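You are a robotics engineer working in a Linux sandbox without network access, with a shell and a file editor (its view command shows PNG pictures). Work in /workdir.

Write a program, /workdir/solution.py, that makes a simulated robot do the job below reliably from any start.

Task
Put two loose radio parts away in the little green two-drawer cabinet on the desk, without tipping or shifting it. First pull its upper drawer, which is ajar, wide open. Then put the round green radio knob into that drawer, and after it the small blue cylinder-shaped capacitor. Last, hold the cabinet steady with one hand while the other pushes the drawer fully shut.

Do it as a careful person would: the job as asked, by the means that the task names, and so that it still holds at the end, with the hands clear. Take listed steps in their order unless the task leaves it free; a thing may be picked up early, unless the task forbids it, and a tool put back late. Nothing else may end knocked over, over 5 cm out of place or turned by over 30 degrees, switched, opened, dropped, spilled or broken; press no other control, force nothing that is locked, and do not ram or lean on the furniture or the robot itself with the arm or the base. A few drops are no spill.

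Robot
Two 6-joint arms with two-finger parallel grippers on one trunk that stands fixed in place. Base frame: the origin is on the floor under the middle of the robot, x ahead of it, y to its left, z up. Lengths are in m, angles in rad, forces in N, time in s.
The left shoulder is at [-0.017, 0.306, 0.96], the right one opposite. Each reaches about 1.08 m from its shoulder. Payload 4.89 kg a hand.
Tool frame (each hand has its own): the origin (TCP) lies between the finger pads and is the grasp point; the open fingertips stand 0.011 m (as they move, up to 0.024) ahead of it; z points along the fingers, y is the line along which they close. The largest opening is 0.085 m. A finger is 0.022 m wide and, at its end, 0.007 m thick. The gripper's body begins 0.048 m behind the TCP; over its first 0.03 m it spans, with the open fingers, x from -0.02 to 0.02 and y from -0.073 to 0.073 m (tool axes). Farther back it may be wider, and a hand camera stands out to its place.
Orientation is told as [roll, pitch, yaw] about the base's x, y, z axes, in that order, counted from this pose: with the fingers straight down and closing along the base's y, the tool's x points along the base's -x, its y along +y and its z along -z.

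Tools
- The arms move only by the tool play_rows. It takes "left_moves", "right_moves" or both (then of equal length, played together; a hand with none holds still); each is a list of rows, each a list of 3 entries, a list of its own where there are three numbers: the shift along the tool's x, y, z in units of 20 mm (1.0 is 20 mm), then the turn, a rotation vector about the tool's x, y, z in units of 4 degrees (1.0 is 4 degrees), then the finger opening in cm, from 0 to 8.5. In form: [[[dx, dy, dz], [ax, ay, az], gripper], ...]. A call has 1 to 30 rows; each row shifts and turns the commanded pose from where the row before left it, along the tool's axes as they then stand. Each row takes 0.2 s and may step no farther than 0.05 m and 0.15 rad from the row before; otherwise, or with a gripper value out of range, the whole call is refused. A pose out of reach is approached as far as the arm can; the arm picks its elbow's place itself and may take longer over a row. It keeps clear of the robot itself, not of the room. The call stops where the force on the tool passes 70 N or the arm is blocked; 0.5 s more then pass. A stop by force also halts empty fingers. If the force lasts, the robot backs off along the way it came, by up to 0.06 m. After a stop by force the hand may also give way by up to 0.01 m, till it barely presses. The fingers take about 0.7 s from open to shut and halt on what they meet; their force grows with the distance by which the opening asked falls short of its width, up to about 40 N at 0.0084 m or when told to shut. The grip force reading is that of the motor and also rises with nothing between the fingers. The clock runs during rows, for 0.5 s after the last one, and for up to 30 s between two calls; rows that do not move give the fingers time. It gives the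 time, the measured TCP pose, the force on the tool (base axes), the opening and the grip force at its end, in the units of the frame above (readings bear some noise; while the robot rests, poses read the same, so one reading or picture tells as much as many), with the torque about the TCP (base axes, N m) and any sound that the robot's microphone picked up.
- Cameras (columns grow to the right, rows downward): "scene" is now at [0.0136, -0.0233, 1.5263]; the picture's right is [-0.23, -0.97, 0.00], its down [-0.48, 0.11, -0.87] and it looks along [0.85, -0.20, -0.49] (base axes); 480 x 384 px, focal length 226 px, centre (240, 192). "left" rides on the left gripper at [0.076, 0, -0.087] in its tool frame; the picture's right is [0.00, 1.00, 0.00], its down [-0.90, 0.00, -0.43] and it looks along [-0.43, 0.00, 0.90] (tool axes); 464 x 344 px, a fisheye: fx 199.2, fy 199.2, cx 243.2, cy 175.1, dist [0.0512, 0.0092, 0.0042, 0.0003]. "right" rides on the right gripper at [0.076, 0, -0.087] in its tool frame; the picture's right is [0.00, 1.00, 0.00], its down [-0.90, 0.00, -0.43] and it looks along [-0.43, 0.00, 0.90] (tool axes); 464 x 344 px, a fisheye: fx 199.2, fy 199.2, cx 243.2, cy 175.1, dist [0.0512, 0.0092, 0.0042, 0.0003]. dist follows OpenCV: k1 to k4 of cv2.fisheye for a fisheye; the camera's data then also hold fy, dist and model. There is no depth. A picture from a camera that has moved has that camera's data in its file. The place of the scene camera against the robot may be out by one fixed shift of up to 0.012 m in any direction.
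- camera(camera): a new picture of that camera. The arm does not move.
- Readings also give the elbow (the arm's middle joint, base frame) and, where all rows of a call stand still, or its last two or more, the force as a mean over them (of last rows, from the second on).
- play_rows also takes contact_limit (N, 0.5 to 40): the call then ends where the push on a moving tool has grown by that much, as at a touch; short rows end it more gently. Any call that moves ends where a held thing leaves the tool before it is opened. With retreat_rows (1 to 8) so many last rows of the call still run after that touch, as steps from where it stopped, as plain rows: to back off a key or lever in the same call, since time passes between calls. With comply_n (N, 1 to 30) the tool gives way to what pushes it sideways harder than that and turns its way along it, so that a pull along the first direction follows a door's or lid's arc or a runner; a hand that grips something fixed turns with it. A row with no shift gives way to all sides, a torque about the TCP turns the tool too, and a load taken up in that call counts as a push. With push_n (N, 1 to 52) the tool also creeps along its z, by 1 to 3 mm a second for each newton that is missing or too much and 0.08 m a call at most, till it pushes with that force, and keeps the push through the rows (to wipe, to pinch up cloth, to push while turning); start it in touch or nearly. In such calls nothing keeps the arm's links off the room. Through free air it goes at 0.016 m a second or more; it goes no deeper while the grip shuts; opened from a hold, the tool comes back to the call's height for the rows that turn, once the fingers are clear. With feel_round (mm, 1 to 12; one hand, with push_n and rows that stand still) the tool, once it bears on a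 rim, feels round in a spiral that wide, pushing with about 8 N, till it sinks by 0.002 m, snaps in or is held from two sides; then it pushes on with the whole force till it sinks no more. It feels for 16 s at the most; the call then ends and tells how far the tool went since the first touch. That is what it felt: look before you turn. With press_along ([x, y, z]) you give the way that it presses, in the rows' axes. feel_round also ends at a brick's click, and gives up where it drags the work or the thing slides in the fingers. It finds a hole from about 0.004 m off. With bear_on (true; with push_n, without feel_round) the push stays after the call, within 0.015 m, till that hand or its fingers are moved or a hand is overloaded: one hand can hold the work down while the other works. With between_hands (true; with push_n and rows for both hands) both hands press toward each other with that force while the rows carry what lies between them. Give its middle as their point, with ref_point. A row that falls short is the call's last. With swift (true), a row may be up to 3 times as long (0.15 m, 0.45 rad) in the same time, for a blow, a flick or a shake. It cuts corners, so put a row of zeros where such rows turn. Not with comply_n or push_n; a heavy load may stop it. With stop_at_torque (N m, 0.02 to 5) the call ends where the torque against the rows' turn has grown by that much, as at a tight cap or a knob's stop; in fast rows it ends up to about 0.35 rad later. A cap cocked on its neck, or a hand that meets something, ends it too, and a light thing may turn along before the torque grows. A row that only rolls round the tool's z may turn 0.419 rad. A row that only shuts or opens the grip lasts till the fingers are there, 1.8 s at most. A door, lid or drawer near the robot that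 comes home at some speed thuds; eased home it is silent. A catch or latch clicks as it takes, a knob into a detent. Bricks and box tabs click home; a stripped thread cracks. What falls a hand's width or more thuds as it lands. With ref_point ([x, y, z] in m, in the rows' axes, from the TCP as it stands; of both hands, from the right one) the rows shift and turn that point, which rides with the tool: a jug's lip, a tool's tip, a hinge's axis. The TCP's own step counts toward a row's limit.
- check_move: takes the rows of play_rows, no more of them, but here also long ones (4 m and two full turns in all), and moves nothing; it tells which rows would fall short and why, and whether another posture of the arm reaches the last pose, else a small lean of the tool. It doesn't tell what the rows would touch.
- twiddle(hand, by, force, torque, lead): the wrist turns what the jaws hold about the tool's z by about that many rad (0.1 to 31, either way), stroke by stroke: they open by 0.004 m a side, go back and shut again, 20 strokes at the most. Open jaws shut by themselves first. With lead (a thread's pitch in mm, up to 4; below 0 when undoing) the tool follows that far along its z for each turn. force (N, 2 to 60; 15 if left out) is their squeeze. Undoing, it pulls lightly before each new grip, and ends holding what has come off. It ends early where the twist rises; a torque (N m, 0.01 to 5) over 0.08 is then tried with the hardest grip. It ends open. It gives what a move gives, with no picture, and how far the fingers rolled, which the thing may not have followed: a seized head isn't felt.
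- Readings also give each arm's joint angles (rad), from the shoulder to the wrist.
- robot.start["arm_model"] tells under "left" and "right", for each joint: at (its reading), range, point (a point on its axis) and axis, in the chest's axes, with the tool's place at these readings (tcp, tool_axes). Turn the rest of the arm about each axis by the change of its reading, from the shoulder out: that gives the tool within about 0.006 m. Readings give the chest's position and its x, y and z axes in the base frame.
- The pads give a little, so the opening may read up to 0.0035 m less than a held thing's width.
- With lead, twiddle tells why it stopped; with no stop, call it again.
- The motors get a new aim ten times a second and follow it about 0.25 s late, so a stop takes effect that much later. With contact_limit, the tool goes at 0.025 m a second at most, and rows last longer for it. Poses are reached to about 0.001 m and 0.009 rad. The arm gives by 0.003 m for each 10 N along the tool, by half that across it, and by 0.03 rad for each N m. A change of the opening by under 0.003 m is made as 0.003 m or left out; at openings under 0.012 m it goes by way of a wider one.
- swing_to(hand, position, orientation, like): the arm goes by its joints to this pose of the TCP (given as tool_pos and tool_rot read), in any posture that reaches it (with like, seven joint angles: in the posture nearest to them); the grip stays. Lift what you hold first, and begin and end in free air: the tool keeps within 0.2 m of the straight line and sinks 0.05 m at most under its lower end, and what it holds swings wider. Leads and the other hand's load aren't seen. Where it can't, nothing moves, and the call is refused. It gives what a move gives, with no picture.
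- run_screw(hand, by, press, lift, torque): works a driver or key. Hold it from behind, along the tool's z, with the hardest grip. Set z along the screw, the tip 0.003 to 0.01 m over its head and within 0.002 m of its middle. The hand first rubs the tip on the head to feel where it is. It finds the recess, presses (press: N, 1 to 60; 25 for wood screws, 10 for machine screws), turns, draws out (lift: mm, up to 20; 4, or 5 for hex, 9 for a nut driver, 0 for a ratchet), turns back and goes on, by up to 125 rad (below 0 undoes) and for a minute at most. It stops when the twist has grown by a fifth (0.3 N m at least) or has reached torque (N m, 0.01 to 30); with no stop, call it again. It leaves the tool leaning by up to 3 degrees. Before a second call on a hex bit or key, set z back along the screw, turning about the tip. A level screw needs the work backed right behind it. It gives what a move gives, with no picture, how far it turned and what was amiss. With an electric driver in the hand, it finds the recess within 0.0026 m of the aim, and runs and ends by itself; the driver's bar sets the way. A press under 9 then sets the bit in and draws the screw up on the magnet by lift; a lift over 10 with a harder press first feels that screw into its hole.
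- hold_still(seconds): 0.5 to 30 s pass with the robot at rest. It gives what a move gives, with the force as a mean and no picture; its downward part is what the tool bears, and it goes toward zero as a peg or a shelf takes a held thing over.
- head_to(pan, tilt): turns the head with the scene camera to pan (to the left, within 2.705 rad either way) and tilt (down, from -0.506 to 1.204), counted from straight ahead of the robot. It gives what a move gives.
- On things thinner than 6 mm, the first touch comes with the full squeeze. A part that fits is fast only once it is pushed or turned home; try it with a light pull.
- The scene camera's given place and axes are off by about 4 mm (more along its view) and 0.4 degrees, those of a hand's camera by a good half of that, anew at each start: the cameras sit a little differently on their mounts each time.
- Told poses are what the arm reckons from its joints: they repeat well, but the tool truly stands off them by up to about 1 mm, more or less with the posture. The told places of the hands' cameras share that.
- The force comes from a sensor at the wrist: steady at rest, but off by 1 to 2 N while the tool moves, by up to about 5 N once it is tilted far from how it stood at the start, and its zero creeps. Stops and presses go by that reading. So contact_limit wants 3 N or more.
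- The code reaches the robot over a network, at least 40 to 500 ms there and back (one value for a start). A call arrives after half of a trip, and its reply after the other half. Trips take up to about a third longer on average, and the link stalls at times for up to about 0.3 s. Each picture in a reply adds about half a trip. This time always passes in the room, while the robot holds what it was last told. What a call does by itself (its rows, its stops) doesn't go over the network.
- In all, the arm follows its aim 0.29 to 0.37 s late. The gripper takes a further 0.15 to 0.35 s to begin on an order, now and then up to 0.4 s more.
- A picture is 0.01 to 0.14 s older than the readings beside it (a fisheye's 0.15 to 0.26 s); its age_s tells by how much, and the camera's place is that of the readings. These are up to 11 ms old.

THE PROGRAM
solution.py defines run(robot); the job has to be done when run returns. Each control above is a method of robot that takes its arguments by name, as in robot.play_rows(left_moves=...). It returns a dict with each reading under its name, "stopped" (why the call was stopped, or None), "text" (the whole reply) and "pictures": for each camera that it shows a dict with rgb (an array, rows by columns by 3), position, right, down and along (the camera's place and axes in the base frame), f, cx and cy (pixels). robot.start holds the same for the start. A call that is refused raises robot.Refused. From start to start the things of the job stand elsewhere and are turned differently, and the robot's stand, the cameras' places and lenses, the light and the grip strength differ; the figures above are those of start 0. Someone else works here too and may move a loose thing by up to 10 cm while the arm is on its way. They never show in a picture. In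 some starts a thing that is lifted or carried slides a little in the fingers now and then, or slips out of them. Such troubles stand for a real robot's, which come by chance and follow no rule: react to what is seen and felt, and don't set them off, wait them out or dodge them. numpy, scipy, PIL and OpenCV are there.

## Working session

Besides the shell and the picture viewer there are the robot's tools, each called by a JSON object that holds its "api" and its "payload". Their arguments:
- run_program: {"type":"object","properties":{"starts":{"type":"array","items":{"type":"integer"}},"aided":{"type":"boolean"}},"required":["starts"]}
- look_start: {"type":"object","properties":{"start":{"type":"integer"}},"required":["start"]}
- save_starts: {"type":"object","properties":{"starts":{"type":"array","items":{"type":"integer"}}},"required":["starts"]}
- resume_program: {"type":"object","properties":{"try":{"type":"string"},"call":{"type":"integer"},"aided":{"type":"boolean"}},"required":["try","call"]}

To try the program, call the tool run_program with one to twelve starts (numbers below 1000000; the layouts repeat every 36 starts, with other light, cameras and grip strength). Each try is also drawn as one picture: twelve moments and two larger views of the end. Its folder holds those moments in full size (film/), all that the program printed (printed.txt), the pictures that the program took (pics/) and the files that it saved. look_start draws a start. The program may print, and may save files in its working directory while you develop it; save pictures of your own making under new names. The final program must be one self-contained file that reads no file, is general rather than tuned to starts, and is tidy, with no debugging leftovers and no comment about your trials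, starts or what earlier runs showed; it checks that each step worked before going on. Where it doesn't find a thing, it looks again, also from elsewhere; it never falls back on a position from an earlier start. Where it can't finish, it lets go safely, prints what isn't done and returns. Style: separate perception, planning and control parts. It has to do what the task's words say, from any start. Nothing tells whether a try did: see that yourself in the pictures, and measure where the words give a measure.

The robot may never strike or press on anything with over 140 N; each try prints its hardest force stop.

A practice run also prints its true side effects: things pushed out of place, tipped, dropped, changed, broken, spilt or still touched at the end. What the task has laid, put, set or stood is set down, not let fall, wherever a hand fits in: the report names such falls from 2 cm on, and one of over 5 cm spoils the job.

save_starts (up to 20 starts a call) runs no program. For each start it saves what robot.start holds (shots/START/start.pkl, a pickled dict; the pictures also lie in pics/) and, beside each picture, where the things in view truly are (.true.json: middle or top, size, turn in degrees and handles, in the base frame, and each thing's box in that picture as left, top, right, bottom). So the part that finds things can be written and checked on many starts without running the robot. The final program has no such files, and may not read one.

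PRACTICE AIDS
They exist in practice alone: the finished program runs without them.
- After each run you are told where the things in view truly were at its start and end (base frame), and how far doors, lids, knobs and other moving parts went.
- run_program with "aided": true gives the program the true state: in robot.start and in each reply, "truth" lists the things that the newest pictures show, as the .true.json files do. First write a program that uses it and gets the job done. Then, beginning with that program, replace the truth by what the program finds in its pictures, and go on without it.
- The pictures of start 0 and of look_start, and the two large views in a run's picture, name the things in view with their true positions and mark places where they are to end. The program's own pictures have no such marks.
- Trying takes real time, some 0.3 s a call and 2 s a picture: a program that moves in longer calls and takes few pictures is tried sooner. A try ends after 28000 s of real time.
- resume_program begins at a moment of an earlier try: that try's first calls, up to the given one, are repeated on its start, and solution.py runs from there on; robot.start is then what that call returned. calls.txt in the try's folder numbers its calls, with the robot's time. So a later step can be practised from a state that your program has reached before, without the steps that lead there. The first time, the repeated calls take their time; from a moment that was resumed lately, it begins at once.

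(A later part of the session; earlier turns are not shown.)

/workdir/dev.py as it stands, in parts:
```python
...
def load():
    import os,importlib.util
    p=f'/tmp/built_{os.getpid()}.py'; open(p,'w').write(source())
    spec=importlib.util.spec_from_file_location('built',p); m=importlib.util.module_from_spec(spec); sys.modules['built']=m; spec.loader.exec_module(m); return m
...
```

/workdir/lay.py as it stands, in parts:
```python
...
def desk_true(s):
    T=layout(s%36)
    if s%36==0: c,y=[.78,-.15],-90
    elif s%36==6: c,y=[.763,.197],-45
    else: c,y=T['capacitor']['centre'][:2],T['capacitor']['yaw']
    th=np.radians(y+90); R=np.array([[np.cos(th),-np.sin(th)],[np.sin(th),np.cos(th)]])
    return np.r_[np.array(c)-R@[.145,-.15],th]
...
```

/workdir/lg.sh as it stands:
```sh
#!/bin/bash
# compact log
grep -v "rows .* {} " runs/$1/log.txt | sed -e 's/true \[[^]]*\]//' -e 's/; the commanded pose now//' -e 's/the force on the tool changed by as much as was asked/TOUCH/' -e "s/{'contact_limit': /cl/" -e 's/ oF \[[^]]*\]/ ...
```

```bash
cd /workdir && cat src/2_perception.py
```

```text
# ======================================================================================
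# Perception
# ======================================================================================

def ramp(value, start, end):
    """0 up to start, 1 from end on."""
    return np.clip((value - start) / (end - start), 0, 1)


class View:
    """One picture with its camera, its colour classes, and the robot's own parts that may hide things."""

    def __init__(self, picture, balls):
        self.origin = np.array(picture["position"], float)
        self.axes = np.array([picture["right"], picture["down"], picture["along"]], float)
        self.focal = np.array([picture["f"], picture.get("fy", picture["f"])])
        self.middle = np.array([picture["cx"], picture["cy"]])
        self.lens = np.r_[picture["dist"][::-1], 1.0] if picture.get("model") == "fisheye" else None
        self.rgb = cv2.GaussianBlur(np.float32(picture["rgb"]), (0, 0), 0.7)
        apart = np.linalg.norm(balls[0] - self.origin, axis=1) > balls[1] + 0.025
        self.balls = balls[0][apart], balls[1][apart]

        # Colours are taken against the brightest pixels, which are desk and paper.
        logs = np.log(self.rgb + 8)
        darkest = self.rgb.min(2)
        usable = self.rgb.max(2) < 250
        logs -= np.median(logs[usable & (darkest >= np.percentile(darkest[usable], 88))], axis=0)
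        self.light = logs[..., 1]
        green, blue = logs[..., 1] - logs[..., 0], logs[..., 2] - logs[..., 1]
        self.pale = ramp(self.light, -0.95, -0.65) * ramp(np.hypot(green, blue), 0.2, 0.12)
        self.green = ramp(green, 0.25, 0.4) * ramp(blue, 0.15, 0.05)
        self.teal = ramp(green, 0.1, 0.2) * ramp(blue, 0.22, 0.12) * ramp(self.light, -0.25, -0.45)
        self.cabinet = np.maximum(self.teal, 0.6 * ramp(self.light, -1.5, -1.9))
        around = cv2.medianBlur(np.uint8(np.clip(128 + 200 * blue, 0, 255)), 61)
        bluer = blue - (np.float32(around) - 127.5) / 200
        self.tints = {KNOB: ramp(bluer, -0.03, -0.11) * ramp(blue, 0.0, -0.08) * ramp(green, 0.05, 0.16),
                      CAPACITOR: ramp(bluer, 0.04, 0.16) * ramp(blue, 0.03, 0.13) * ramp(green, -0.08, 0.0)}

    def remounted(self, mount):
        """The same picture with the camera shifted and turned (three numbers each, in its own axes)."""
        view = copy(self)
        view.origin = self.origin + mount[:3] @ self.axes
        view.axes = Rotation.from_rotvec(mount[3:]).as_matrix() @ self.axes
        return view

    def project(self, points):
        seen = (points - self.origin) @ self.axes.T
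        if self.lens is None:
            return self.middle + self.focal * seen[..., :2] / np.maximum(seen[..., 2:], 1e-3)
        off = np.hypot(seen[..., 0], seen[..., 1]) + 1e-12
        angle = np.arctan2(off, seen[..., 2])
        return self.middle + self.focal * seen[..., :2] * (angle * np.polyval(self.lens, angle ** 2) / off)[..., None]

    def rays(self, pixels):
        flat = (pixels - self.middle) / self.focal
        off = np.linalg.norm(flat, axis=-1, keepdims=True) + 1e-12
        angle = np.arctan(off)
        if self.lens is not None:
            for _ in range(10):
                angle = off / np.polyval(self.lens, angle ** 2)
        return np.concatenate([np.sin(angle) * flat / off, np.cos(angle)], -1) @ self.axes

    def inside(self, pixels, border=2):
        within = ((pixels >= border) & (pixels < np.array(self.rgb.shape[1::-1]) - 1 - border)).all(-1)
        if self.lens is None:
            return within
        return within & (np.linalg.norm((pixels - self.middle) / self.focal, axis=-1) < 1.12)

    def read(self, image, pixels):
        """The image's values at a table of pixels."""
        return cv2.remap(image, np.float32(pixels), None, cv2.INTER_LINEAR, borderMode=cv2.BORDER_CONSTANT)

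    def hidden(self, points, margin=0.003):
        """Which points lie behind the robot's own parts."""
        distance = np.linalg.norm(points - self.origin, axis=-1, keepdims=True)
        centres, radii = self.balls[0] - self.origin, self.balls[1]
        along = (points - self.origin) / distance @ centres.T
        crossing = dot(centres, centres) - along ** 2 < (radii + margin) ** 2
        return (crossing & (along > 0) & (along < distance + radii)).any(-1)

    def free(self, image):
        """The image with zeros wherever the robot or the lens's rim is."""
        rows, columns = image.shape
        pixels = np.stack(np.meshgrid(np.arange(1.5, columns, 4), np.arange(1.5, rows, 4)), -1)
        usable = self.inside(pixels, 0) & ~self.hidden(self.origin + 2 * self.rays(pixels), 0.002)
        return image * cv2.resize(np.float32(usable), (columns, rows))

    def edge_offsets(self, pixels, normals, reach):
        """For each pixel, how far along its normal the nearest clear colour step lies, and its strength."""
        steps = np.arange(-reach - 1, reach + 1.1, 0.5)
        line, along = pixels[:, None] + steps[:, None] * normals[:, None], normals[:, None, ::-1] * [1, -1]
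        profile = np.mean([self.read(self.rgb, line + k * along) for k in (-1.5, 0, 1.5)], axis=0)
        slope = np.linalg.norm(profile[:, 2:] - profile[:, :-2], axis=2)
        before, here, after, steps = slope[:, :-2], slope[:, 1:-1], slope[:, 2:], steps[2:-2]
        worth = np.sqrt(here) * np.exp(-(steps / reach) ** 2) * ((here >= before) & (here > after))
        each, peak = np.arange(len(pixels)), worth.argmax(1)
        before, here, after = before[each, peak], here[each, peak], after[each, peak]
        nudge = 0.25 * (before - after) / np.minimum(before - 2 * here + after, -1e-6)
        return steps[peak] + np.clip(nudge, -0.25, 0.25), here * (worth[each, peak] > 0)


def find_desk(views, rng):
    """The desk's frame from its pale top and the green cupboard under it, or None."""
    patches = [("pale", 1.0, grid([0.01, -0.8, 0], [0.45, 0.7, 0], (4, 8, 1))),
               ("pale", 1.0, grid([0.003, -0.9, 0], [0.025, 0.7, 0], (3, 16, 1))),
               ("pale", -1.0, grid([-0.03, -0.9, -0.03], [-0.005, 0.7, -0.03], (3, 16, 1))),
               ("green", 0.7, grid([0.04, 0.05, -0.6], [0.04, 0.75, -0.15], (1, 6, 4))),
               ("green", 0.5, grid([0.04, 0.004, -0.6], [0.04, 0.04, -0.15], (1, 4, 5))),
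               ("green", -0.5, grid([0.04, -0.04, -0.6], [0.04, -0.004, -0.15], (1, 4, 5)))]
    images = [{name: view.free(getattr(view, name)) for name in ("pale", "green")} for view in views]

    def cost(trials):
        yaw, ahead, aside = trials.T[..., None]
        total = 0
        for name, weight, patch in patches:
            points = (level(yaw) * (ahead + patch[:, 0])[..., None] + (DESK_HEIGHT + patch[:, 2:]) * UP
                      + level(yaw + np.pi / 2) * (aside + patch[:, 1])[..., None])
            total -= weight * np.mean([v.read(i[name], v.project(points)).mean(1) for v, i in zip(views, images)], 0)
        return total

    (yaw, ahead, aside), best = search(cost, [-1.6, 0.25, -1.2], [1.6, 1.1, 0.8], rng, 4000, 12)
    origin = ahead * level(yaw) + aside * level(yaw + np.pi / 2)
    return Frame(*origin[:2], yaw) if best < -1.0 else None


def spot_cabinet(views, desk):
    """A rough middle of the cabinet: where a body of its size is teal in all views. None if nowhere."""
    places = desk.to_base(grid([*WORK_AREA[0], 0], [*WORK_AREA[1], 0], (36, 65, 1)))
    points = places[:, None] + grid([-0.045, -0.045, 0.02], [0.045, 0.045, 0.19], (3, 3, 4))
    teal, seen = 0, 0
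    for view in views:
        pixels = view.project(points)
        teal += view.read(view.free(view.teal), pixels).mean(1)
        seen += view.read(view.free(np.ones_like(view.teal)), pixels).mean(1)
    share = teal / (seen + 0.5)
    return places[share > 0.9 * share.max()].mean(0) if share.max() > 0.4 else None


def outline_cabinet(view, near, slide, rng):
    """Guesses at the cabinet's pose from above: both ways round of the outline that best covers its colour."""
    size, step = 220, 0.003
    plane = near * [1, 1, 0] + (grid([0, 0, 0], [size - 1, size - 1, 0], (size, size, 1)) - [size / 2, size / 2, 0]) * step
    pixels = view.project(plane + (DESK_HEIGHT + CABINET_TOP) * UP).reshape(size, size, 2).transpose(1, 0, 2)
    vote = view.read(view.free(2 * view.cabinet - 1), pixels)
    shape = Cabinet(0.0, 0.0, 0.0, slide)
    corners = np.concatenate([grid(*box, (2, 2, 2)) for box in (shape.body[0], shape.front[0])]) - [slide / 2, 0, 0]

    def cost(trials):
        totals = []
        for trial in trials:
            rays = Frame(*trial).to_base(corners) - view.origin
            flat = view.origin + rays * (DESK_HEIGHT + CABINET_TOP - view.origin[2]) / rays[:, 2:] - near
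            mask = np.zeros((size, size), np.uint8)
            cv2.fillConvexPoly(mask, cv2.convexHull(np.int32((flat[:, :2] / step + size / 2) * 8)), 1, shift=3)
            totals.append(-cv2.mean(vote, mask)[0] * cv2.countNonZero(mask))
        return np.array(totals)

    (x, y, yaw), _ = search(cost, [*near[:2] - 0.15, -np.pi], [*near[:2] + 0.15, np.pi], rng, 2500)
    return [Cabinet(*([x, y] - slide / 2 * level(way)[:2]), way, slide) for way in (yaw, yaw + np.pi)]


class Edges:
    """The points on the cabinet's edges that a view should show, with their normals in the picture."""

    def __init__(self, view, cabinet):
        moving = np.r_[cabinet.front, cabinet.walls[:2]]
        table = np.array([np.r_[a + (b - a) * t, unit(b - a), slides]
                          for slides, boxes in enumerate((cabinet.body, moving)) for box in boxes for a, b in box_edges(box)
                          for t in np.linspace(0, 1, int(np.linalg.norm(b - a) / 0.005) + 2)[1:-1]])
        local, eye = table[:, :3], cabinet.to_local(view.origin)
        points = cabinet.to_base(local)
        pixels = view.project(points)
        normals = unit(view.project(cabinet.to_base(local + 0.001 * table[:, 3:6])) - pixels)[:, ::-1] * [1, -1]
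        behind, ahead = (cast(eye, view.rays(pixels + side * normals) @ cabinet.axes, cabinet.sheets)[1] for side in (-1.2, 1.2))
        use = ((cast(eye, unit(local - eye), cabinet.boxes)[0] > np.linalg.norm(local - eye, axis=1) - 0.001)
               & (behind != ahead) & view.inside(pixels, 4) & ~view.hidden(points, 0.004))
        self.slides, self.pixels = table[use, 6], pixels[use]
        self.local = local[use] - np.outer(self.slides * cabinet.slide, [1, 0, 0])
        self.normals = np.where(behind[:, None] < 0, -normals, normals)[use]
        self.outline = ((behind < 0) | (ahead < 0))[use]

    def points(self, state):
        """Where they are for a cabinet's state (x, y, yaw, slide), or for many."""
        x, y, yaw, slide = np.moveaxis(state, -1, 0)[..., None]
        out, across = self.local[:, 0] + self.slides * slide, self.local[:, 1]
        flat = x + out * np.cos(yaw) - across * np.sin(yaw), y + out * np.sin(yaw) + across * np.cos(yaw)
        return np.stack([*flat, np.broadcast_to(DESK_HEIGHT + self.local[:, 2], out.shape)], -1)


def settle_cabinet(view, guess, rng, span=(0.016, 0.016, 0.12, 0.016)):
    """Move a guess to where the outline has the cabinet's colour inside, and the inner edges show."""
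    edges = Edges(view, guess)
    if len(edges.local) < 40:
        return guess
    relief = np.sqrt(cv2.GaussianBlur(view.rgb[..., 1], (0, 0), 1.0))

    def cost(trials):
        pixels = view.project(edges.points(trials))

        def step(image, reach):
            return view.read(image, pixels - reach * edges.normals) - view.read(image, pixels + reach * edges.normals)

        colour = (step(view.cabinet, 1.5) + step(view.cabinet, 4)) * edges.outline
        return 0.01 * (((trials - guess.state) / span) ** 2).sum(1) - (colour + np.tanh(np.abs(step(relief, 1.2)))).mean(1)

    state, _ = search(cost, guess.state - span, guess.state + span, rng, 400, 7)
    return Cabinet(*state[:3], np.clip(state[3], 0, TRAVEL))


def overhang(view, cabinet):
    """The share of the strip just ahead of the drawer that has the cabinet's colour, as if the drawer were farther out."""
    local = grid([0.003, -0.045, FRONT_TOP], [0.012, 0.045, FRONT_TOP], (4, 12, 1)) + [FRONT_OUTER + cabinet.slide, 0, 0]
    points, eye = cabinet.to_base(local), cabinet.to_local(view.origin)
    pixels = view.project(points)
    use = np.isinf(cast(eye, unit(local - eye), cabinet.boxes + [[-0.001], [0.001]])[0]) & view.inside(pixels) & ~view.hidden(points)
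    return view.read(view.teal, pixels[None])[0] @ use / (use.sum() + 2)


def fit_cabinet(views, guess, mount_spread=(1e-5, 1e-5)):
    """Draw the cabinet's edges onto those in the pictures.

    Given some spread (shift, turn), the mount of the camera that took them all is fitted as well.
    Gives the cabinet, the mount, and the share of edges that agree in the worst picture.
    """
    start, spread = np.r_[guess.state, np.zeros(6)], np.r_[0.01, 0.01, 0.1, 0.01, np.repeat(mount_spread, 3)]
    state = start
    for reach in (4, 3, 2) if len(views) == 1 else (6, 5, 4, 3, 2):
        matches = []
        for view in views:
            edges = Edges(view.remounted(state[4:]), Cabinet(*state[:4]))
            if len(edges.local) < 40:
                return guess, start[4:], 0.0
            offsets, strength = view.edge_offsets(edges.pixels, edges.normals, reach)
            matches.append((view, edges, edges.pixels + offsets[:, None] * edges.normals, strength))

        def gaps(trial):
            return [dot(view.remounted(trial[4:]).project(edges.points(trial[:4])) - found, edges.normals)
                    for view, edges, found, _ in matches]

        weight = np.concatenate([ramp(strength, 1.5, 12) * np.where(edges.outline, 1.0, 0.7) for _, edges, _, strength in matches])
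        state = least_squares(lambda trial: np.r_[weight * np.concatenate(gaps(trial)), (trial - start) / spread], state,
                              loss="soft_l1", f_scale=reach / 6, x_scale=spread, xtol=1e-4, ftol=1e-4).x
    cabinet = Cabinet(*state[:3], np.clip(state[3], -0.002, TRAVEL + 0.002))
    agreement = min(np.average((np.abs(gap) < 1.2) & (strength > 2.5), weights=np.where(edges.outline, 1.0, 0.4))
                    - 0.5 * ramp(overhang(view.remounted(state[4:]), cabinet), 0.2, 0.55)
                    for gap, (view, edges, _, strength) in zip(gaps(state), matches))
    return cabinet, state[4:], agreement


def locate_cabinet(view, guess, rng):
    """The cabinet in one view, near a guess or else anywhere around it, and the share of its edges that agree."""
    def guesses():
        yield guess
        yield settle_cabinet(view, guess, rng)
        for slide in (guess.slide, *np.linspace(0, TRAVEL, 5)):
            yield from (settle_cabinet(view, rough, rng) for rough in outline_cabinet(view, guess.middle, slide, rng))

    fits = []
    for start in guesses():
        cabinet, _, agreement = fit_cabinet([view], start)
        fits.append((cabinet, agreement))
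        best = max(fits, key=lambda fit: fit[1])
        if len(fits) % 2 == 0 and best[1] > 0.78 - 0.01 * len(fits):
            break
    return best


def part_cover(kind, origin, rays, centres, axes):
    """Which rays meet the coloured faces of a part, for each of many centres and axes."""
    height = kind.cylinders[-1][2]
    eye = origin - centres
    eye_along, ray_along = dot(eye, axes)[:, None], axes @ rays.T
    ray_along = np.where(np.abs(ray_along) < 1e-6, 1e-6, ray_along)
    a, b = 1.000001 - ray_along ** 2, eye @ rays.T - eye_along * ray_along
    cover = False
    for radius, foot, top in kind.cylinders:
        square = b ** 2 - a * (dot(eye, eye)[:, None] - eye_along ** 2 - radius ** 2)
        root = np.sqrt(np.maximum(square, 0))
        ends = [(end - height / 2 - eye_along) / ray_along for end in (foot, top)]
        enter, leave = np.maximum((-b - root) / a, np.minimum(*ends)), np.minimum((root - b) / a, np.maximum(*ends))
        hit = (square > 0) & (enter < leave)
        if kind is CAPACITOR:  # its top is bare metal inside a thin rim
            off = a * enter ** 2 + 2 * b * enter + dot(eye, eye)[:, None] - eye_along ** 2
            hit &= (off > (0.85 * radius) ** 2) | (ray_along > 0)
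        cover |= hit
    return cover


def resting_place(origin, ray, kind, desk, cabinet):
    """Where a part seen along a ray would be: on the cabinet, in its drawer or on the desk. None if nowhere."""
    def at(support):
        return origin + ray * (DESK_HEIGHT + support + kind.cylinders[-1][2] / 2 - origin[2]) / ray[2]

    def in_sight(place):
        blocked = min(cast(frame.to_local(origin), ray[None] @ frame.axes, boxes)[0][0]
                      for frame, boxes in ((cabinet, cabinet.sheets), (desk, KEEP_OUT)))
        return blocked > np.linalg.norm(place - origin)

    on_top, in_drawer, on_desk = at(CABINET_TOP), at(TRAY_FLOOR), at(0.0)
    flat = desk.to_local(on_desk)[:2]
    options = ((on_top, (np.abs(cabinet.to_local(on_top)[:2]) < [HALF_LENGTH - 0.005, HALF_WIDTH - 0.005]).all()),
               (in_drawer, cabinet.holds(in_drawer)),
               (on_desk, ((flat > WORK_AREA[0]) & (flat < WORK_AREA[1])).all()))
    return next((place for place, borne in options if borne and in_sight(place)), None)


def spot_parts(view, kind, desk, cabinet):
    """Blobs of the part's colour and size, as (likeness, place)."""
    tint = view.free(view.tints[kind])
    count, labels, stats, middles = cv2.connectedComponentsWithStats(
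        cv2.morphologyEx(np.uint8(cv2.GaussianBlur(tint, (0, 0), 0.8) > 0.35), cv2.MORPH_CLOSE, np.ones((3, 3), np.uint8)))
    spots = []
    for label in np.flatnonzero(stats[1:, cv2.CC_STAT_AREA] >= 5) + 1:
        ray = view.rays(middles[label])
        place = resting_place(view.origin, ray, kind, desk, cabinet) if ray[2] < -0.3 else None
        if place is None:
            continue
        blob, distance = labels == label, np.linalg.norm(place - view.origin)
        scale = distance / view.focal[0]
        area = tint[blob].sum() * scale ** 2 / kind.shown_area
        width, length = (np.sort(cv2.minAreaRect(cv2.findNonZero(np.uint8(blob)))[1]) + 1) * scale
        surroundings = cv2.circle(np.zeros(tint.shape, np.uint8), np.int32(middles[label]), int(0.04 / scale), 1, -1)
        alone = tint[blob].sum() / tint[surroundings > 0].sum()
        likeness = (ramp(area, 0.0, 1.0) * ramp(area, 4.0, 2.5) * ramp(length, 0.055, 0.04) * ramp(width, 0.004, 0.012)
                    * ramp(alone, 0.35, 0.65))
        if likeness > 0.1:
            spots.append((likeness * ramp(distance, 1.0, 0.3), place))
    return spots


def fit_part(views, kind, near, rng):
    """The pose that best covers the part's colour in close views. Gives the part and its overlap (0 to 1) in the last view."""
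    patches = []
    for view in views:
        span = 0.032 * view.focal[0] / np.linalg.norm(near - view.origin)
        pixels = view.project(near) + grid([-span, -span], [span, span], (40, 40))
        rays = view.rays(pixels)
        use = view.inside(pixels) & ~view.hidden(view.origin + rays * np.linalg.norm(near - view.origin), 0.0)
        patches.append((view.origin, np.float32(rays[use]), view.read(view.tints[kind], pixels[None])[0][use]))
    model = Part(kind, near, UP)
    support = near[2] - model.height / 2

    def parts(trials, rise):
        axes = level(trials[:, 3]) * np.sqrt(1 - rise ** 2) + rise * UP
        return np.c_[trials[:, :2], support + trials[:, 2] + model.depth(rise)], axes

    def overlap(trials, rise):
        shares = []
        for origin, rays, tint in patches:
            cover = part_cover(kind, np.float32(origin), rays, *map(np.float32, parts(trials, rise)))
            both = cover @ tint
            shares.append(both / (cover.sum(1) + tint.sum() - both + 1))
        return np.array(shares)

    fits = []
    for rise, bias in ((1.0, 0.04), (0.0, 0.0)) if kind is CAPACITOR else ((1.0, 0.0),):
        trial, cost = search(lambda t: 3 * t[:, 2] - overlap(t, rise).mean(0), [*near[:2] - 0.015, 0.0, -np.pi],
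                             [*near[:2] + 0.015, 0.025, np.pi], rng, 400, 7)
        centres, axes = parts(trial[None], rise)
        fits.append((bias - cost, Part(kind, centres[0], axes[0]), overlap(trial[None], rise)[-1, 0]))
    return max(fits, key=lambda fit: fit[0])[1:]


class World:
    """What is known of the room: the desk's frame, the cabinet, the parts, and which places have been seen."""

    def __init__(self, desk, cabinet):
        self.desk, self.cabinet = desk, cabinet
        self.parts, self.trust, self.lifted, self.stored = {}, {}, set(), set()
        self.lookalikes = {kind: np.zeros((0, 3)) for kind in KINDS}
        places = grid([*WORK_AREA[0] + 0.02, 0.01], [*WORK_AREA[1] - 0.02, 0.01], (27, 47, 1))
        self.places = desk.to_base(places[box_distance(places + 0.02 * UP, KEEP_OUT) > 0.02])
        self.bare = np.zeros(len(self.places), bool)
        self.unseen = {kind: np.ones(len(self.places), bool) for kind in KINDS}

    def move_cabinet(self, cabinet):
        """Take a new finding of the cabinet; what lies in its drawer goes along."""
        for kind in self.stored:
            part, old = self.parts[kind], self.cabinet
            centre = cabinet.to_base(old.to_local(part.centre) + [cabinet.slide - old.slide, 0, 0])
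            self.parts[kind] = Part(kind, centre, cabinet.axes @ (part.axis @ old.axes))
        self.cabinet = cabinet

    @contextmanager
    def supposing(self, slide):
        """For planning ahead: take the drawer to be this far out."""
        real = self.cabinet
        self.move_cabinet(real.slid(slide))
        try:
            yield
        finally:
            self.move_cabinet(real)

    def shown(self, view, points):
        """Which points a view shows from near by and at a slant, with nothing known in the way."""
        eye, distance = self.cabinet.to_local(view.origin), np.linalg.norm(points - view.origin, axis=1)
        depth, _ = cast(eye, unit(self.cabinet.to_local(points) - eye), self.cabinet.sheets + [[-0.004], [0.004]])
        depth = np.minimum(depth, cast(self.desk.to_local(view.origin), unit(points - view.origin) @ self.desk.axes, KEEP_OUT)[0])
        return ((distance < 0.5) & (depth > distance) & (view.origin[2] - points[:, 2] < 0.985 * distance)
                & view.inside(view.project(points), 12) & ~view.hidden(points, 0.008))

    def note(self, view, kinds):
        """Take in where a view shows these loose parts, and where it shows none."""
        shown = self.shown(view, self.places)
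        patches = view.project(self.places[shown, None] + grid([-0.025, -0.025, -0.01], [0.025, 0.025, -0.01], (9, 9, 1)))
        if shown.any():
            self.bare[shown] = (view.read(view.pale, patches).min(1) > 0.5) & (np.ptp(view.read(view.light, patches), axis=1) < 0.25)
        for kind in kinds:
            self.unseen[kind] &= ~shown
            if kind in self.parts and self.shown(view, self.parts[kind].centre[None])[0]:
                self.trust[kind] *= 0.3
            for likeness, place in spot_parts(view, kind, self.desk, self.cabinet):
                possible = kind in self.lifted or place[2] < DESK_HEIGHT + TRAY_FLOOR
                if possible and likeness > self.trust.get(kind, 0) and (np.linalg.norm(self.lookalikes[kind] - place, axis=1) > 0.02).all():
                    self.put(Part(kind, place, UP), likeness)

    def put(self, part, trust=1.0):
        self.parts[part.kind], self.trust[part.kind] = part, trust

    def forget(self, kind):
        self.parts.pop(kind, None)
        self.trust.pop(kind, None)

    def lose(self, kind):
        """Forget where a part is; every place has to be looked at anew."""
        self.forget(kind)
        self.unseen[kind][:] = True

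    def unseen_places(self, kind):
        beside = box_distance(self.cabinet.to_local(self.places), self.cabinet.body) > 0.012
        return self.places[self.unseen[kind] & beside]

    def free_places(self, kind):
        """Bare places with room for a hand all round, even with the drawer open."""
        room = np.minimum(box_distance(self.desk.to_local(self.places), KEEP_OUT) + 0.03,
                          box_distance(self.cabinet.to_local(self.places + 0.1 * UP), self.cabinet.slid(TRAVEL).boxes))
        for other in self.parts.values():
            if other.kind is not kind:
                room = np.minimum(room, np.linalg.norm(self.places - other.centre, axis=1) + 0.02)
        return self.places[self.bare & (room > 0.09) & (self.desk.to_local(self.places)[:, 0] > 0.07)]
```

```bash
cd /workdir && ls runs | tail -30; cat t_pics.py; cat t_plan.py; cat dev.py | head -60; cat knobs.json
```

```text
010_start6
011_start0
012_start0
013_start31
014_start13
014_start16
015_start0
015_start31
016_start16
016_start28
017_start16
018_start1
018_start15
018_start18
018_start29
018_start5
018_start6
019_start31
020_start11
020_start3
020_start33
020_start7
020_start8
020_start9
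021_start12
021_start14
021_start17
021_start21
021_start22
021_start26
import sys,pickle,cv2,numpy as np
sh=pickle.load(open(f'runs/{sys.argv[1]}/shots.pkl','rb'))
ims=[cv2.putText(cv2.resize(np.array(sh[int(i)]['pic']['rgb'],np.uint8),(464,344)),i,(5,25),0,0.8,(255,255,0),2) for i in sys.argv[2:]]
while len(ims)%3: ims.append(ims[0]*0)
cv2.imwrite('v/a.png',np.vstack([np.hstack(ims[i:i+3]) for i in range(0,len(ims),3)])[...,::-1])
from dev import *
import lay,time,sys,json,os
S=load(); rng=np.random.default_rng(0)
NOB=(np.full((1,3),9.),np.zeros(1))
def D(p,o=None): return '%s c%.1f m%.1f %2.0fd %s'%(p.hand[0],p.cost,p.margin,np.degrees(S.lean(p.motion.path(p.choice,W)[-1])),why(P,p,NOB))
def setup(s):
    global W,P,rest
    d=start(s); arms=mk_arms(S,d); T=lay.layout(s); f=lay.desk_true(s)
    W=S.World(S.Frame(*lay.to_base(f,[0,-.253,0])[:2],f[2]),true_cab(S,T))
    extra=json.load(open('knobs.json')) if os.path.exists('knobs.json') else {}
    k=extra.get(str(s)) or T.get('radio knob',{}).get('centre')
    if k: W.parts[S.KNOB]=S.Part(S.KNOB,np.array(k),S.UP)
    W.parts[S.CAPACITOR]=S.Part(S.CAPACITOR,W.desk.to_base([.145,.103,.020]),S.UP)
    P=S.Planner(arms,W,rng); rest={h:arms[h].balls(np.delete(d[h+'_joint angles'],2),.085,True) for h in arms}
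    return W,P,rest
if __name__=='__main__':
  for s in map(int,sys.argv[1:]):
    t=time.time(); setup(s); o=[]
    pr=P.plan_pair([S.Pull()],-.025); o.append('PULL '+(' | '.join(map(D,pr)) if pr else 'NONE'))
    W.cabinet=W.cabinet.slid(.112)
    for k in list(W.parts):
        part=W.parts[k]; opts=[]; bad=[]
        for h in S.HANDS:
            g=P.plan_any(h,[S.Grasp(part,o) for o in S.Grasp.OPENINGS],rest[S.OTHER[h]])
            if g.margin<.4: bad.append(D(g)); continue
            held=g.motion.held_part(g.motion.path(g.choice,W)[-1])
            res=None
            if k is S.KNOB:
                last=min((P.plan(x,S.SetDown(S.Part(S.CAPACITOR,.02*S.UP,-S.UP)),rest[S.OTHER[x]]) for x in S.HANDS),key=lambda p:p.cost)
                res=last.motion.room(last.motion.path(last.choice,W)[1])
            pl=P.plan(h,S.SetDown(held,reserved=res),rest[S.OTHER[h]]); opts.append((g.cost+pl.cost,g,pl,held))
        if not opts:
            W.cabinet=W.cabinet.slid(.025); g=min((P.plan_any(h,[S.Grasp(part,o) for o in S.Grasp.OPENINGS],rest[S.OTHER[h]]) for h in S.HANDS),key=lambda p:p.cost)
            o.append(k.name+' NONE %s; ajar: %s'%(W.desk.to_local(part.centre)[:2].round(3),D(g))); W.cabinet=W.cabinet.slid(.112); del W.parts[k]; continue
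        _,g,pl,held=min(opts,key=lambda x:x[0]); dn=pl.motion.path(pl.choice,W)[1]; txt=k.name[:4]+' '+D(g)+' > '+D(pl)
        W.parts[k]=S.Part(k,dn.carry(held.centre[None])[0],dn.turn(held.axis))
        o.append(txt+' %s'%(W.cabinet.to_local(W.parts[k].centre)[:2].round(3)))
    pr=P.plan_pair([S.Push(o,0.) for o in S.Touch.OPENINGS],.025); o.append('PUSH '+(' | '.join(map(D,pr)) if pr else 'NONE'))
    print(s,'%.0fs'%(time.time()-t),*o,sep='  ',flush=True)
import glob,pickle,types,sys
import numpy as np
def source(): return ''.join(open(f).read() for f in sorted(glob.glob('/workdir/src/[0-9]_*.py')))
def load():
    import os,importlib.util
    p=f'/tmp/built_{os.getpid()}.py'; open(p,'w').write(source())
    spec=importlib.util.spec_from_file_location('built',p); m=importlib.util.module_from_spec(spec); sys.modules['built']=m; spec.loader.exec_module(m); return m
NAMES='reach joint furnL furnH deskL deskH cabL cabH parts self other'.split()
def why(P,p,other):
    path=p.motion.path(p.choice,P.world); ch=p.motion.checks(path,P.world)
    M=np.array([P.margins(p.hand,*P.arms[p.hand].inverse(c.pose,p.motion.over),c,p.motion,other) for c in ch])
    return ','.join('%s%.1f'%(NAMES[i],M[:,i].min()) for i in np.argsort(M.min(0))[:3] if M[:,i].min()<1)
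np.set_printoptions(precision=4,suppress=True,linewidth=200)
def start(s): return pickle.load(open(f'/workdir/shots/{s}/start.pkl','rb'))
def rd_pose(S,r,h): return S.Pose(np.array(r[h+'_tool_pos']), S.Rotation.from_euler('xyz',r[h+'_tool_rot']).as_matrix()*[-1,1,-1])
def rd_balls(S,arms,r):
    b=[arms[h].balls(np.delete(r[h+'_joint angles'],2),round(min(r[h+'_width'],.085),3)) for h in arms]
    return np.r_[b[0][0],b[1][0]],np.r_[b[0][1],b[1][1]]
def mk_arms(S,d): return {h:S.Arm(d['arm_model'][h],np.array(d['chest position'])) for h in('right','left')}
def true_cab(S,T):
    t=T['card file']; d=T['upper card file drawer']
    h=np.array(d['handles'][0]); c=np.array(t['centre']); y1=np.arctan2(*(h-c)[1::-1]); y2=np.radians(t['yaw']-90)
    y=np.angle(np.exp(1j*y1)+np.exp(1j*y2))
    return S.Cabinet(c[0],c[1],y,d['now'])
{"3": [0.94, -0.358, 0.743], "8": [0.859, -0.32, 0.743], "9": [1.014, -0.191, 0.743], "11": [1.104, -0.233, 0.743], "12": [1.066, -0.173, 0.743], "13": [0.948, -0.286, 0.743], "14": [1.132, -0.211, 0.743], "17": [0.926, -0.132, 0.743], "21": [0.884, -0.274, 0.743], "22": [1.08, -0.251, 0.743], "26": [1.049, -0.191, 0.743], "33": [1.008, -0.388, 0.743], "6": [1.041, 0.201, 0.743]}
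```

```bash
cd /workdir && ./lg.sh 020_start11 | head -70
```

```text
   0.0 desk [ 0.5827 -0.2518  0.735 ] 0.0007007042974866254
   0.0 >> measure_cabinet (real 2)
   0.0    plan right Look c0.0 m6.56 [1.92  0.002 0.244 0.28 ]
   6.5   picture 0 right
   6.5    fit_cab 1 0.28 err [ -0.9  22.7 138.5   1.3] 
   6.5    fit_cab 1 0.27 err [ 17.8  21.7 144.7 -11.7] 
   6.5    fit_cab 1 0.65 err [-0.4  0.3 -0.7 -5.2] 
   6.5    fit_cab 1 0.60 err [ 21.    1.6 178.2  -6.9] 
   6.5    fit_cab 1 0.55 err [ -2.4   0.5 179.3 -27. ] 
   6.5    fit_cab 1 0.63 err [-0.4  0.4 -0.9 -5.8] 
   6.5    fit_cab 1 0.65 err [-0.4  0.3 -0.7 -5.2] 
   6.5    fit_cab 1 0.62 err [ 21.    1.7 178.2  -6.9] 
   6.5    fit_cab 1 0.60 err [-0.7  1.2  0.5 15.3] 
   6.5    fit_cab 1 0.49 err [ 45.    0.4 177.1  17.7] 
   6.5    fit_cab 1 0.51 err [-0.6  1.3  0.1 58.8] 
   6.5    fit_cab 1 0.45 err [ 79.1   1.5 177.9  51.2] 
   6.5    fit_cab 1 0.44 err [ 21.    1.4 177.9  81.6] 
   6.5    fit_cab 1 0.44 err [-86.4   2.    3.2  81.3] 
   6.5    plan right Look c0.0 m4.71 [-0.124  0.004  0.237  0.28 ]
  17.0   picture 1 right
  17.0    fit_cab 1 0.60 err [ 3.8  1.8 -1.2 -5. ] 
  17.0    fit_cab 1 0.58 err [ 3.9  2.  -0.4 -3. ] 
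  17.0    fit_cab 1 0.62 err [ 3.9  1.6 -0.2 -3. ] 
  17.0    fit_cab 1 0.57 err [ 26.2   2.5 179.   -6.3] 
  17.0    fit_cab 1 0.58 err [ 3.9  2.  -0.4 -3.1] 
  17.0    fit_cab 1 0.55 err [  2.    1.4 179.2 -27. ] 
  17.0    fit_cab 1 0.56 err [ 26.2   2.6 179.1  -6.3] 
  17.0    fit_cab 1 0.57 err [ 3.9  2.  -0.4 -3. ] 
  17.0    fit_cab 1 0.61 err [ 3.9  1.3  0.2 38.2] 
  17.0    fit_cab 1 0.46 err [ 54.8   2.4 178.   22.8] 
  17.0    fit_cab 1 0.56 err [ 3.9  1.8 -0.8 54.3] 
  17.0    fit_cab 1 0.36 err [100.2  10.1 178.4  67.9] 
  17.0    fit_cab 1 0.38 err [  2.1   2.2 179.4  93. ] 
  17.0    fit_cab 1 0.41 err [-84.6   1.   -0.8  83. ] 
  17.0    plan right Look c0.0 m6.62 [-2.196 -0.002  0.243  0.28 ]
  27.4   picture 2 right
  27.4    fit_cab 1 0.64 err [ 3.2 -2.8 -0.1 -3. ] 
  27.4    fit_cab 1 0.59 err [ 3.2 -2.7 -0.2 -3.4] 
  27.4    fit_cab 1 0.60 err [ 3.2 -2.7 -0.2 -3.4] 
  27.4    fit_cab 1 0.58 err [ 25.3  -1.2 179.1  -6.2] 
  27.4    fit_cab 1 0.58 err [ 3.2 -2.8 -0.2 -3.8] 
  27.4    fit_cab 1 0.55 err [  1.2  -3.  179.3 -27. ] 
  27.4    fit_cab 1 0.58 err [ 25.3  -1.2 179.1  -6.2] 
  27.4    fit_cab 1 0.58 err [ 3.2 -2.5 -0.3 -3.6] 
  27.4    fit_cab 1 0.62 err [ 3.2 -2.3 -0.1 31.6] 
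  27.4    fit_cab 1 0.46 err [ 49.1  -1.3 178.5  17.8] 
  27.4    fit_cab 1 0.59 err [ 3.2 -2.3 -0.6 52.6] 
  27.4    fit_cab 1 0.41 err [ 82.2  -1.8 175.9  51.9] 
  27.4    fit_cab 1 0.52 err [ 3.2 -2.5 -0.2 78.9] 
  27.4    fit_cab 1 0.43 err [109.1 -14.5 179.7  77.5] 
  27.4    fit_cab 3 0.85 err [ 0.9  0.2 -0.3  0.1]  [ 2.4  1.  -7.5  0.1 -0.1  0.2]
  27.4    put 0.69 capacitor [ 0.7308 -0.1546  0.749 ] up err [ 0.8 -4.6 -6. ] tilt 0
  27.4    put 0.51 knob [ 1.0986 -0.2376  0.7435] up err [-5.4 -4.6  0.5] tilt 0
  27.4    put 0.69 capacitor [ 0.727  -0.1536  0.749 ] up err [-3.  -3.6 -6. ] tilt 0
  27.4    plan right Grasp c103.8 m-1.54 [ 0.546  0.188 -0.789 -0.008 -0.006  0.373  0.087]
  27.4    plan right Grasp c95.2 m-1.36 [-2.485 -0.181  0.802  0.008  0.02   0.892  0.051]
  27.4    plan left Grasp c1131.2 m-35.29 [ 2.499 -0.18   0.972  0.008 -0.005  0.953  0.183]
  27.4    plan left Grasp c1135.5 m-35.79 [-0.502 -0.14  -0.937 -0.008  0.02   0.801  0.22 ]
  27.4 >> find knob (real 72)
  27.4 >> sight knob (real 72)
  27.4    plan right Look c0.4 m2.34 [-0.818  0.374 -0.074  0.375]
  48.5   picture 3 right
  48.5    put 0.88 knob [ 1.1004 -0.234   0.7435] up err [-3.6 -1.   0.5] tilt 0
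  48.5    plan right Grasp c128.3 m-2.22 [-2.697 -0.183  0.767  0.008  0.     0.313  0.082]
  48.5    plan right Grasp c120.2 m-2.11 [ 0.612  0.142 -0.766 -0.007 -0.02   1.     0.079]
  48.5    plan left Grasp c1138.5 m-35.55 [-0.613  0.162 -0.933 -0.008  0.002  1.     0.204]
  48.5    plan left Grasp c1139.0 m-35.53 [-0.622  0.115 -0.942 -0.007  0.008  0.783  0.215]
  48.5    plan right Grasp c0.2 m1.82 [ 2.616 -0.    -0.152  0.    -0.     0.891  0.128]
  48.5    plan left Grasp c0.1 m2.85 [-1.631  0.    -0.108  0.     0.     0.998  0.127]
  48.5 >> pull_drawer (real 104)
```

```bash
cd /workdir && python t_pics.py 020_start11 0 1 2 3 4 5
```

```text
(no output)
```

View /workdir/v/a.png

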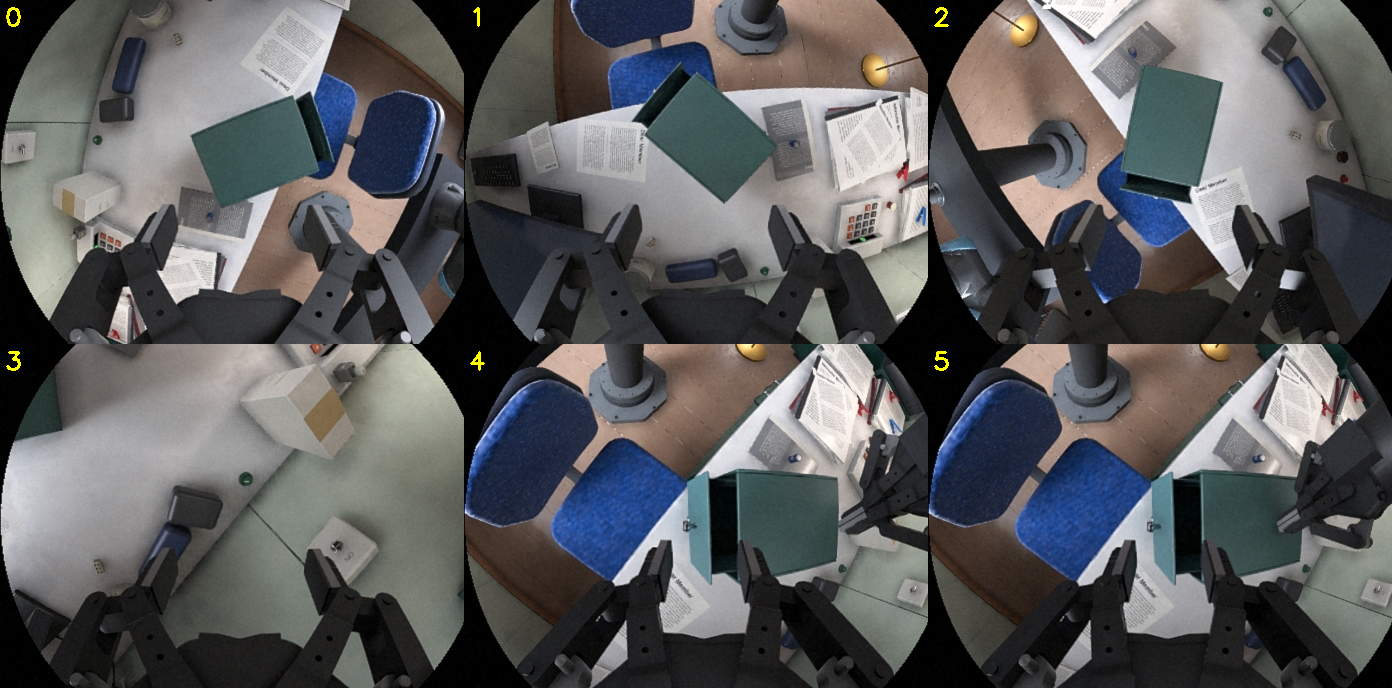

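```bash
cd /workdir && cat lay.py; python - <<'E'
import pickle,numpy as np,lay
sh=pickle.load(open('runs/020_start11/shots.pkl','rb'))
f=lay.desk_true(11); print(f)
for n,t in sh[3]['truth'].items(): print(n,{k:v for k,v in t.items() if k not in('name','box')})
E
```

```text
import json,pickle,numpy as np
def layout(s):
    T={}
    for c in ['scene','right','left']:
        for t in json.load(open(f'/workdir/shots/{s}/pics/000_{c}.true.json'))['things']:
            T[t['name']]=t
    return T
if __name__=='__main__':
  for s in range(36):
    T=layout(s); c=np.array(T['card file']['centre'][:2]); y=np.radians(T['card file']['yaw']-90); a=np.array([np.cos(y),np.sin(y)]); b=np.array([-a[1],a[0]])
    cs=[c+i*.08*a+j*.06*b for i in(-1,1) for j in(-1,1)]
    L=np.array([.06,.42]);R=np.array([.06,-.42])
    k=T.get('radio knob'); 
    print(s,'head %4d'%np.degrees(np.arctan2(a[1],a[0])),'L ctr %.3f near %.3f'%(np.linalg.norm(c-L),min(np.linalg.norm(p-L) for p in cs)),'R ctr %.3f handle_open R %.3f L %.3f'%(np.linalg.norm(c-R),np.linalg.norm(c+.213*a-R),np.linalg.norm(c+.213*a-L)), ('knob R %.3f L %.3f  cabframe %.3f %.3f'%(np.linalg.norm(k['centre'][:2]-R),np.linalg.norm(k['centre'][:2]-L),(k['centre'][:2]-c)@a,(k['centre'][:2]-c)@b)) if k else '')
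def desk_true(s):
    T=layout(s%36)
    if s%36==0: c,y=[.78,-.15],-90
    elif s%36==6: c,y=[.763,.197],-45
    else: c,y=T['capacitor']['centre'][:2],T['capacitor']['yaw']
    th=np.radians(y+90); R=np.array([[np.cos(th),-np.sin(th)],[np.sin(th),np.cos(th)]])
    return np.r_[np.array(c)-R@[.145,-.15],th]
def to_base(f,P):
    P=np.array(P,float); c,s=np.cos(f[2]),np.sin(f[2])
    return np.stack([f[0]+c*P[...,0]-s*P[...,1],f[1]+s*P[...,0]+c*P[...,1],P[...,2]],-1)
[0.585 0.    0.   ]
upper card file drawer {'centre': [0.659, -0.387, 0.869], 'handles': [[0.602, -0.437, 0.883]], 'moves': 'slides', 'axis': [-0.75, -0.67, 0.0], 'now': 0.025, 'shut_open': [0.0, 0.116]}
inside of the upper card file drawer {'top': [0.668, -0.378, 0.846], 'size': [0.1, 0.139], 'yaw': -48.0}
capacitor {'centre': [0.73, -0.15, 0.755], 'size': [0.018, 0.018, 0.028], 'yaw': -90.0, 'tilt': 0, 'foot_top_z': [0.741, 0.77]}
card file {'centre': [0.694, -0.355, 0.835], 'size': [0.12, 0.16, 0.2], 'yaw': -48.0, 'tilt': 0, 'foot_top_z': [0.735, 0.935]}
lower card file drawer {'centre': [0.677, -0.37, 0.771], 'handles': [[0.621, -0.42, 0.785]], 'moves': 'slides', 'axis': [-0.75, -0.67, 0.0], 'now': 0.0, 'shut_open': [0.0, 0.116]}
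booklet {'centre': [1.049, -0.014, 1.178], 'size': [0.15, 0.25, 0.007], 'yaw': -4.0, 'tilt': 0, 'foot_top_z': [1.175, 1.182]}
radio knob {'centre': [1.104, -0.233, 0.743], 'size': [0.028, 0.028, 0.017], 'yaw': 126.0, 'tilt': 0, 'foot_top_z': [0.735, 0.752]}
desk light switch {'centre': [1.114, -0.225, 0.966], 'handles': [[1.109, -0.225, 0.967]], 'moves': 'turns', 'axis': [0.0, 1.0, 0.0], 'pivot': [1.128, -0.225, 0.96], 'now': 44.0, 'shut_open': [0.0, 44.0]}
letter {'centre': [0.69, -0.615, 0.735], 'corners': [[0.788, -0.533, 0.736], [0.645, -0.495, 0.735], [0.591, -0.698, 0.735], [0.735, -0.736, 0.735]], 'top_z': 0.736, 'own_corners': [[0.591, -0.698, 0.735], [0.735, -0.736, 0.735], [0.788, -0.533, 0.736], [0.645, -0.495, 0.735]], 'lies_open': 1.0}
paperweight {'centre': [1.05, -0.33, 0.757], 'size': [0.06, 0.09, 0.045], 'yaw': -70.0, 'tilt': 0, 'foot_top_z': [0.735, 0.78]}
cardboard box {'centre': [1.05, -0.11, 0.81], 'size': [0.06, 0.11, 0.15], 'yaw': -90.0, 'tilt': 0, 'foot_top_z': [0.735, 0.885]}
glasses case {'centre': [1.06, -0.45, 0.753], 'size': [0.15, 0.06, 0.036], 'yaw': -85.0, 'tilt': 0, 'foot_top_z': [0.735, 0.771]}
water bill {'centre': [1.05, -0.015, 1.182], 'corners': [[1.124, -0.12, 1.182], [1.124, 0.09, 1.182], [0.976, 0.09, 1.182], [0.976, -0.12, 1.182]], 'top_z': 1.183, 'own_corners': [[0.976, -0.12, 1.182], [1.124, -0.12, 1.182], [1.124, 0.09, 1.182], [0.976, 0.09, 1.182]], 'lies_open': 1.0}
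terminal block {'centre': [0.96, -0.55, 0.742], 'size': [0.03, 0.016, 0.014], 'yaw': 129.0, 'tilt': 0, 'foot_top_z': [0.735, 0.749]}
adding machine minus key {'centre': [0.991, 0.035, 0.766], 'handles': [[0.991, 0.035, 0.769]], 'moves': 'slides', 'axis': [0.0, 0.0, -1.0], 'now': -0.0, 'shut_open': [0.0, 0.003]}
adding machine plus key {'centre': [1.018, 0.035, 0.766], 'handles': [[1.018, 0.035, 0.769]], 'moves': 'slides', 'axis': [0.0, 0.0, -1.0], 'now': -0.0, 'shut_open': [0.0, 0.003]}
adding machine total key {'centre': [0.964, 0.035, 0.766], 'handles': [[0.964, 0.035, 0.769]], 'moves': 'slides', 'axis': [0.0, 0.0, -1.0], 'now': -0.0, 'shut_open': [0.0, 0.003]}
rechargeable battery {'centre': [1.07, 0.02, 0.829], 'size': [0.014, 0.014, 0.05], 'yaw': -90.0, 'tilt': 0, 'foot_top_z': [0.804, 0.854]}
```

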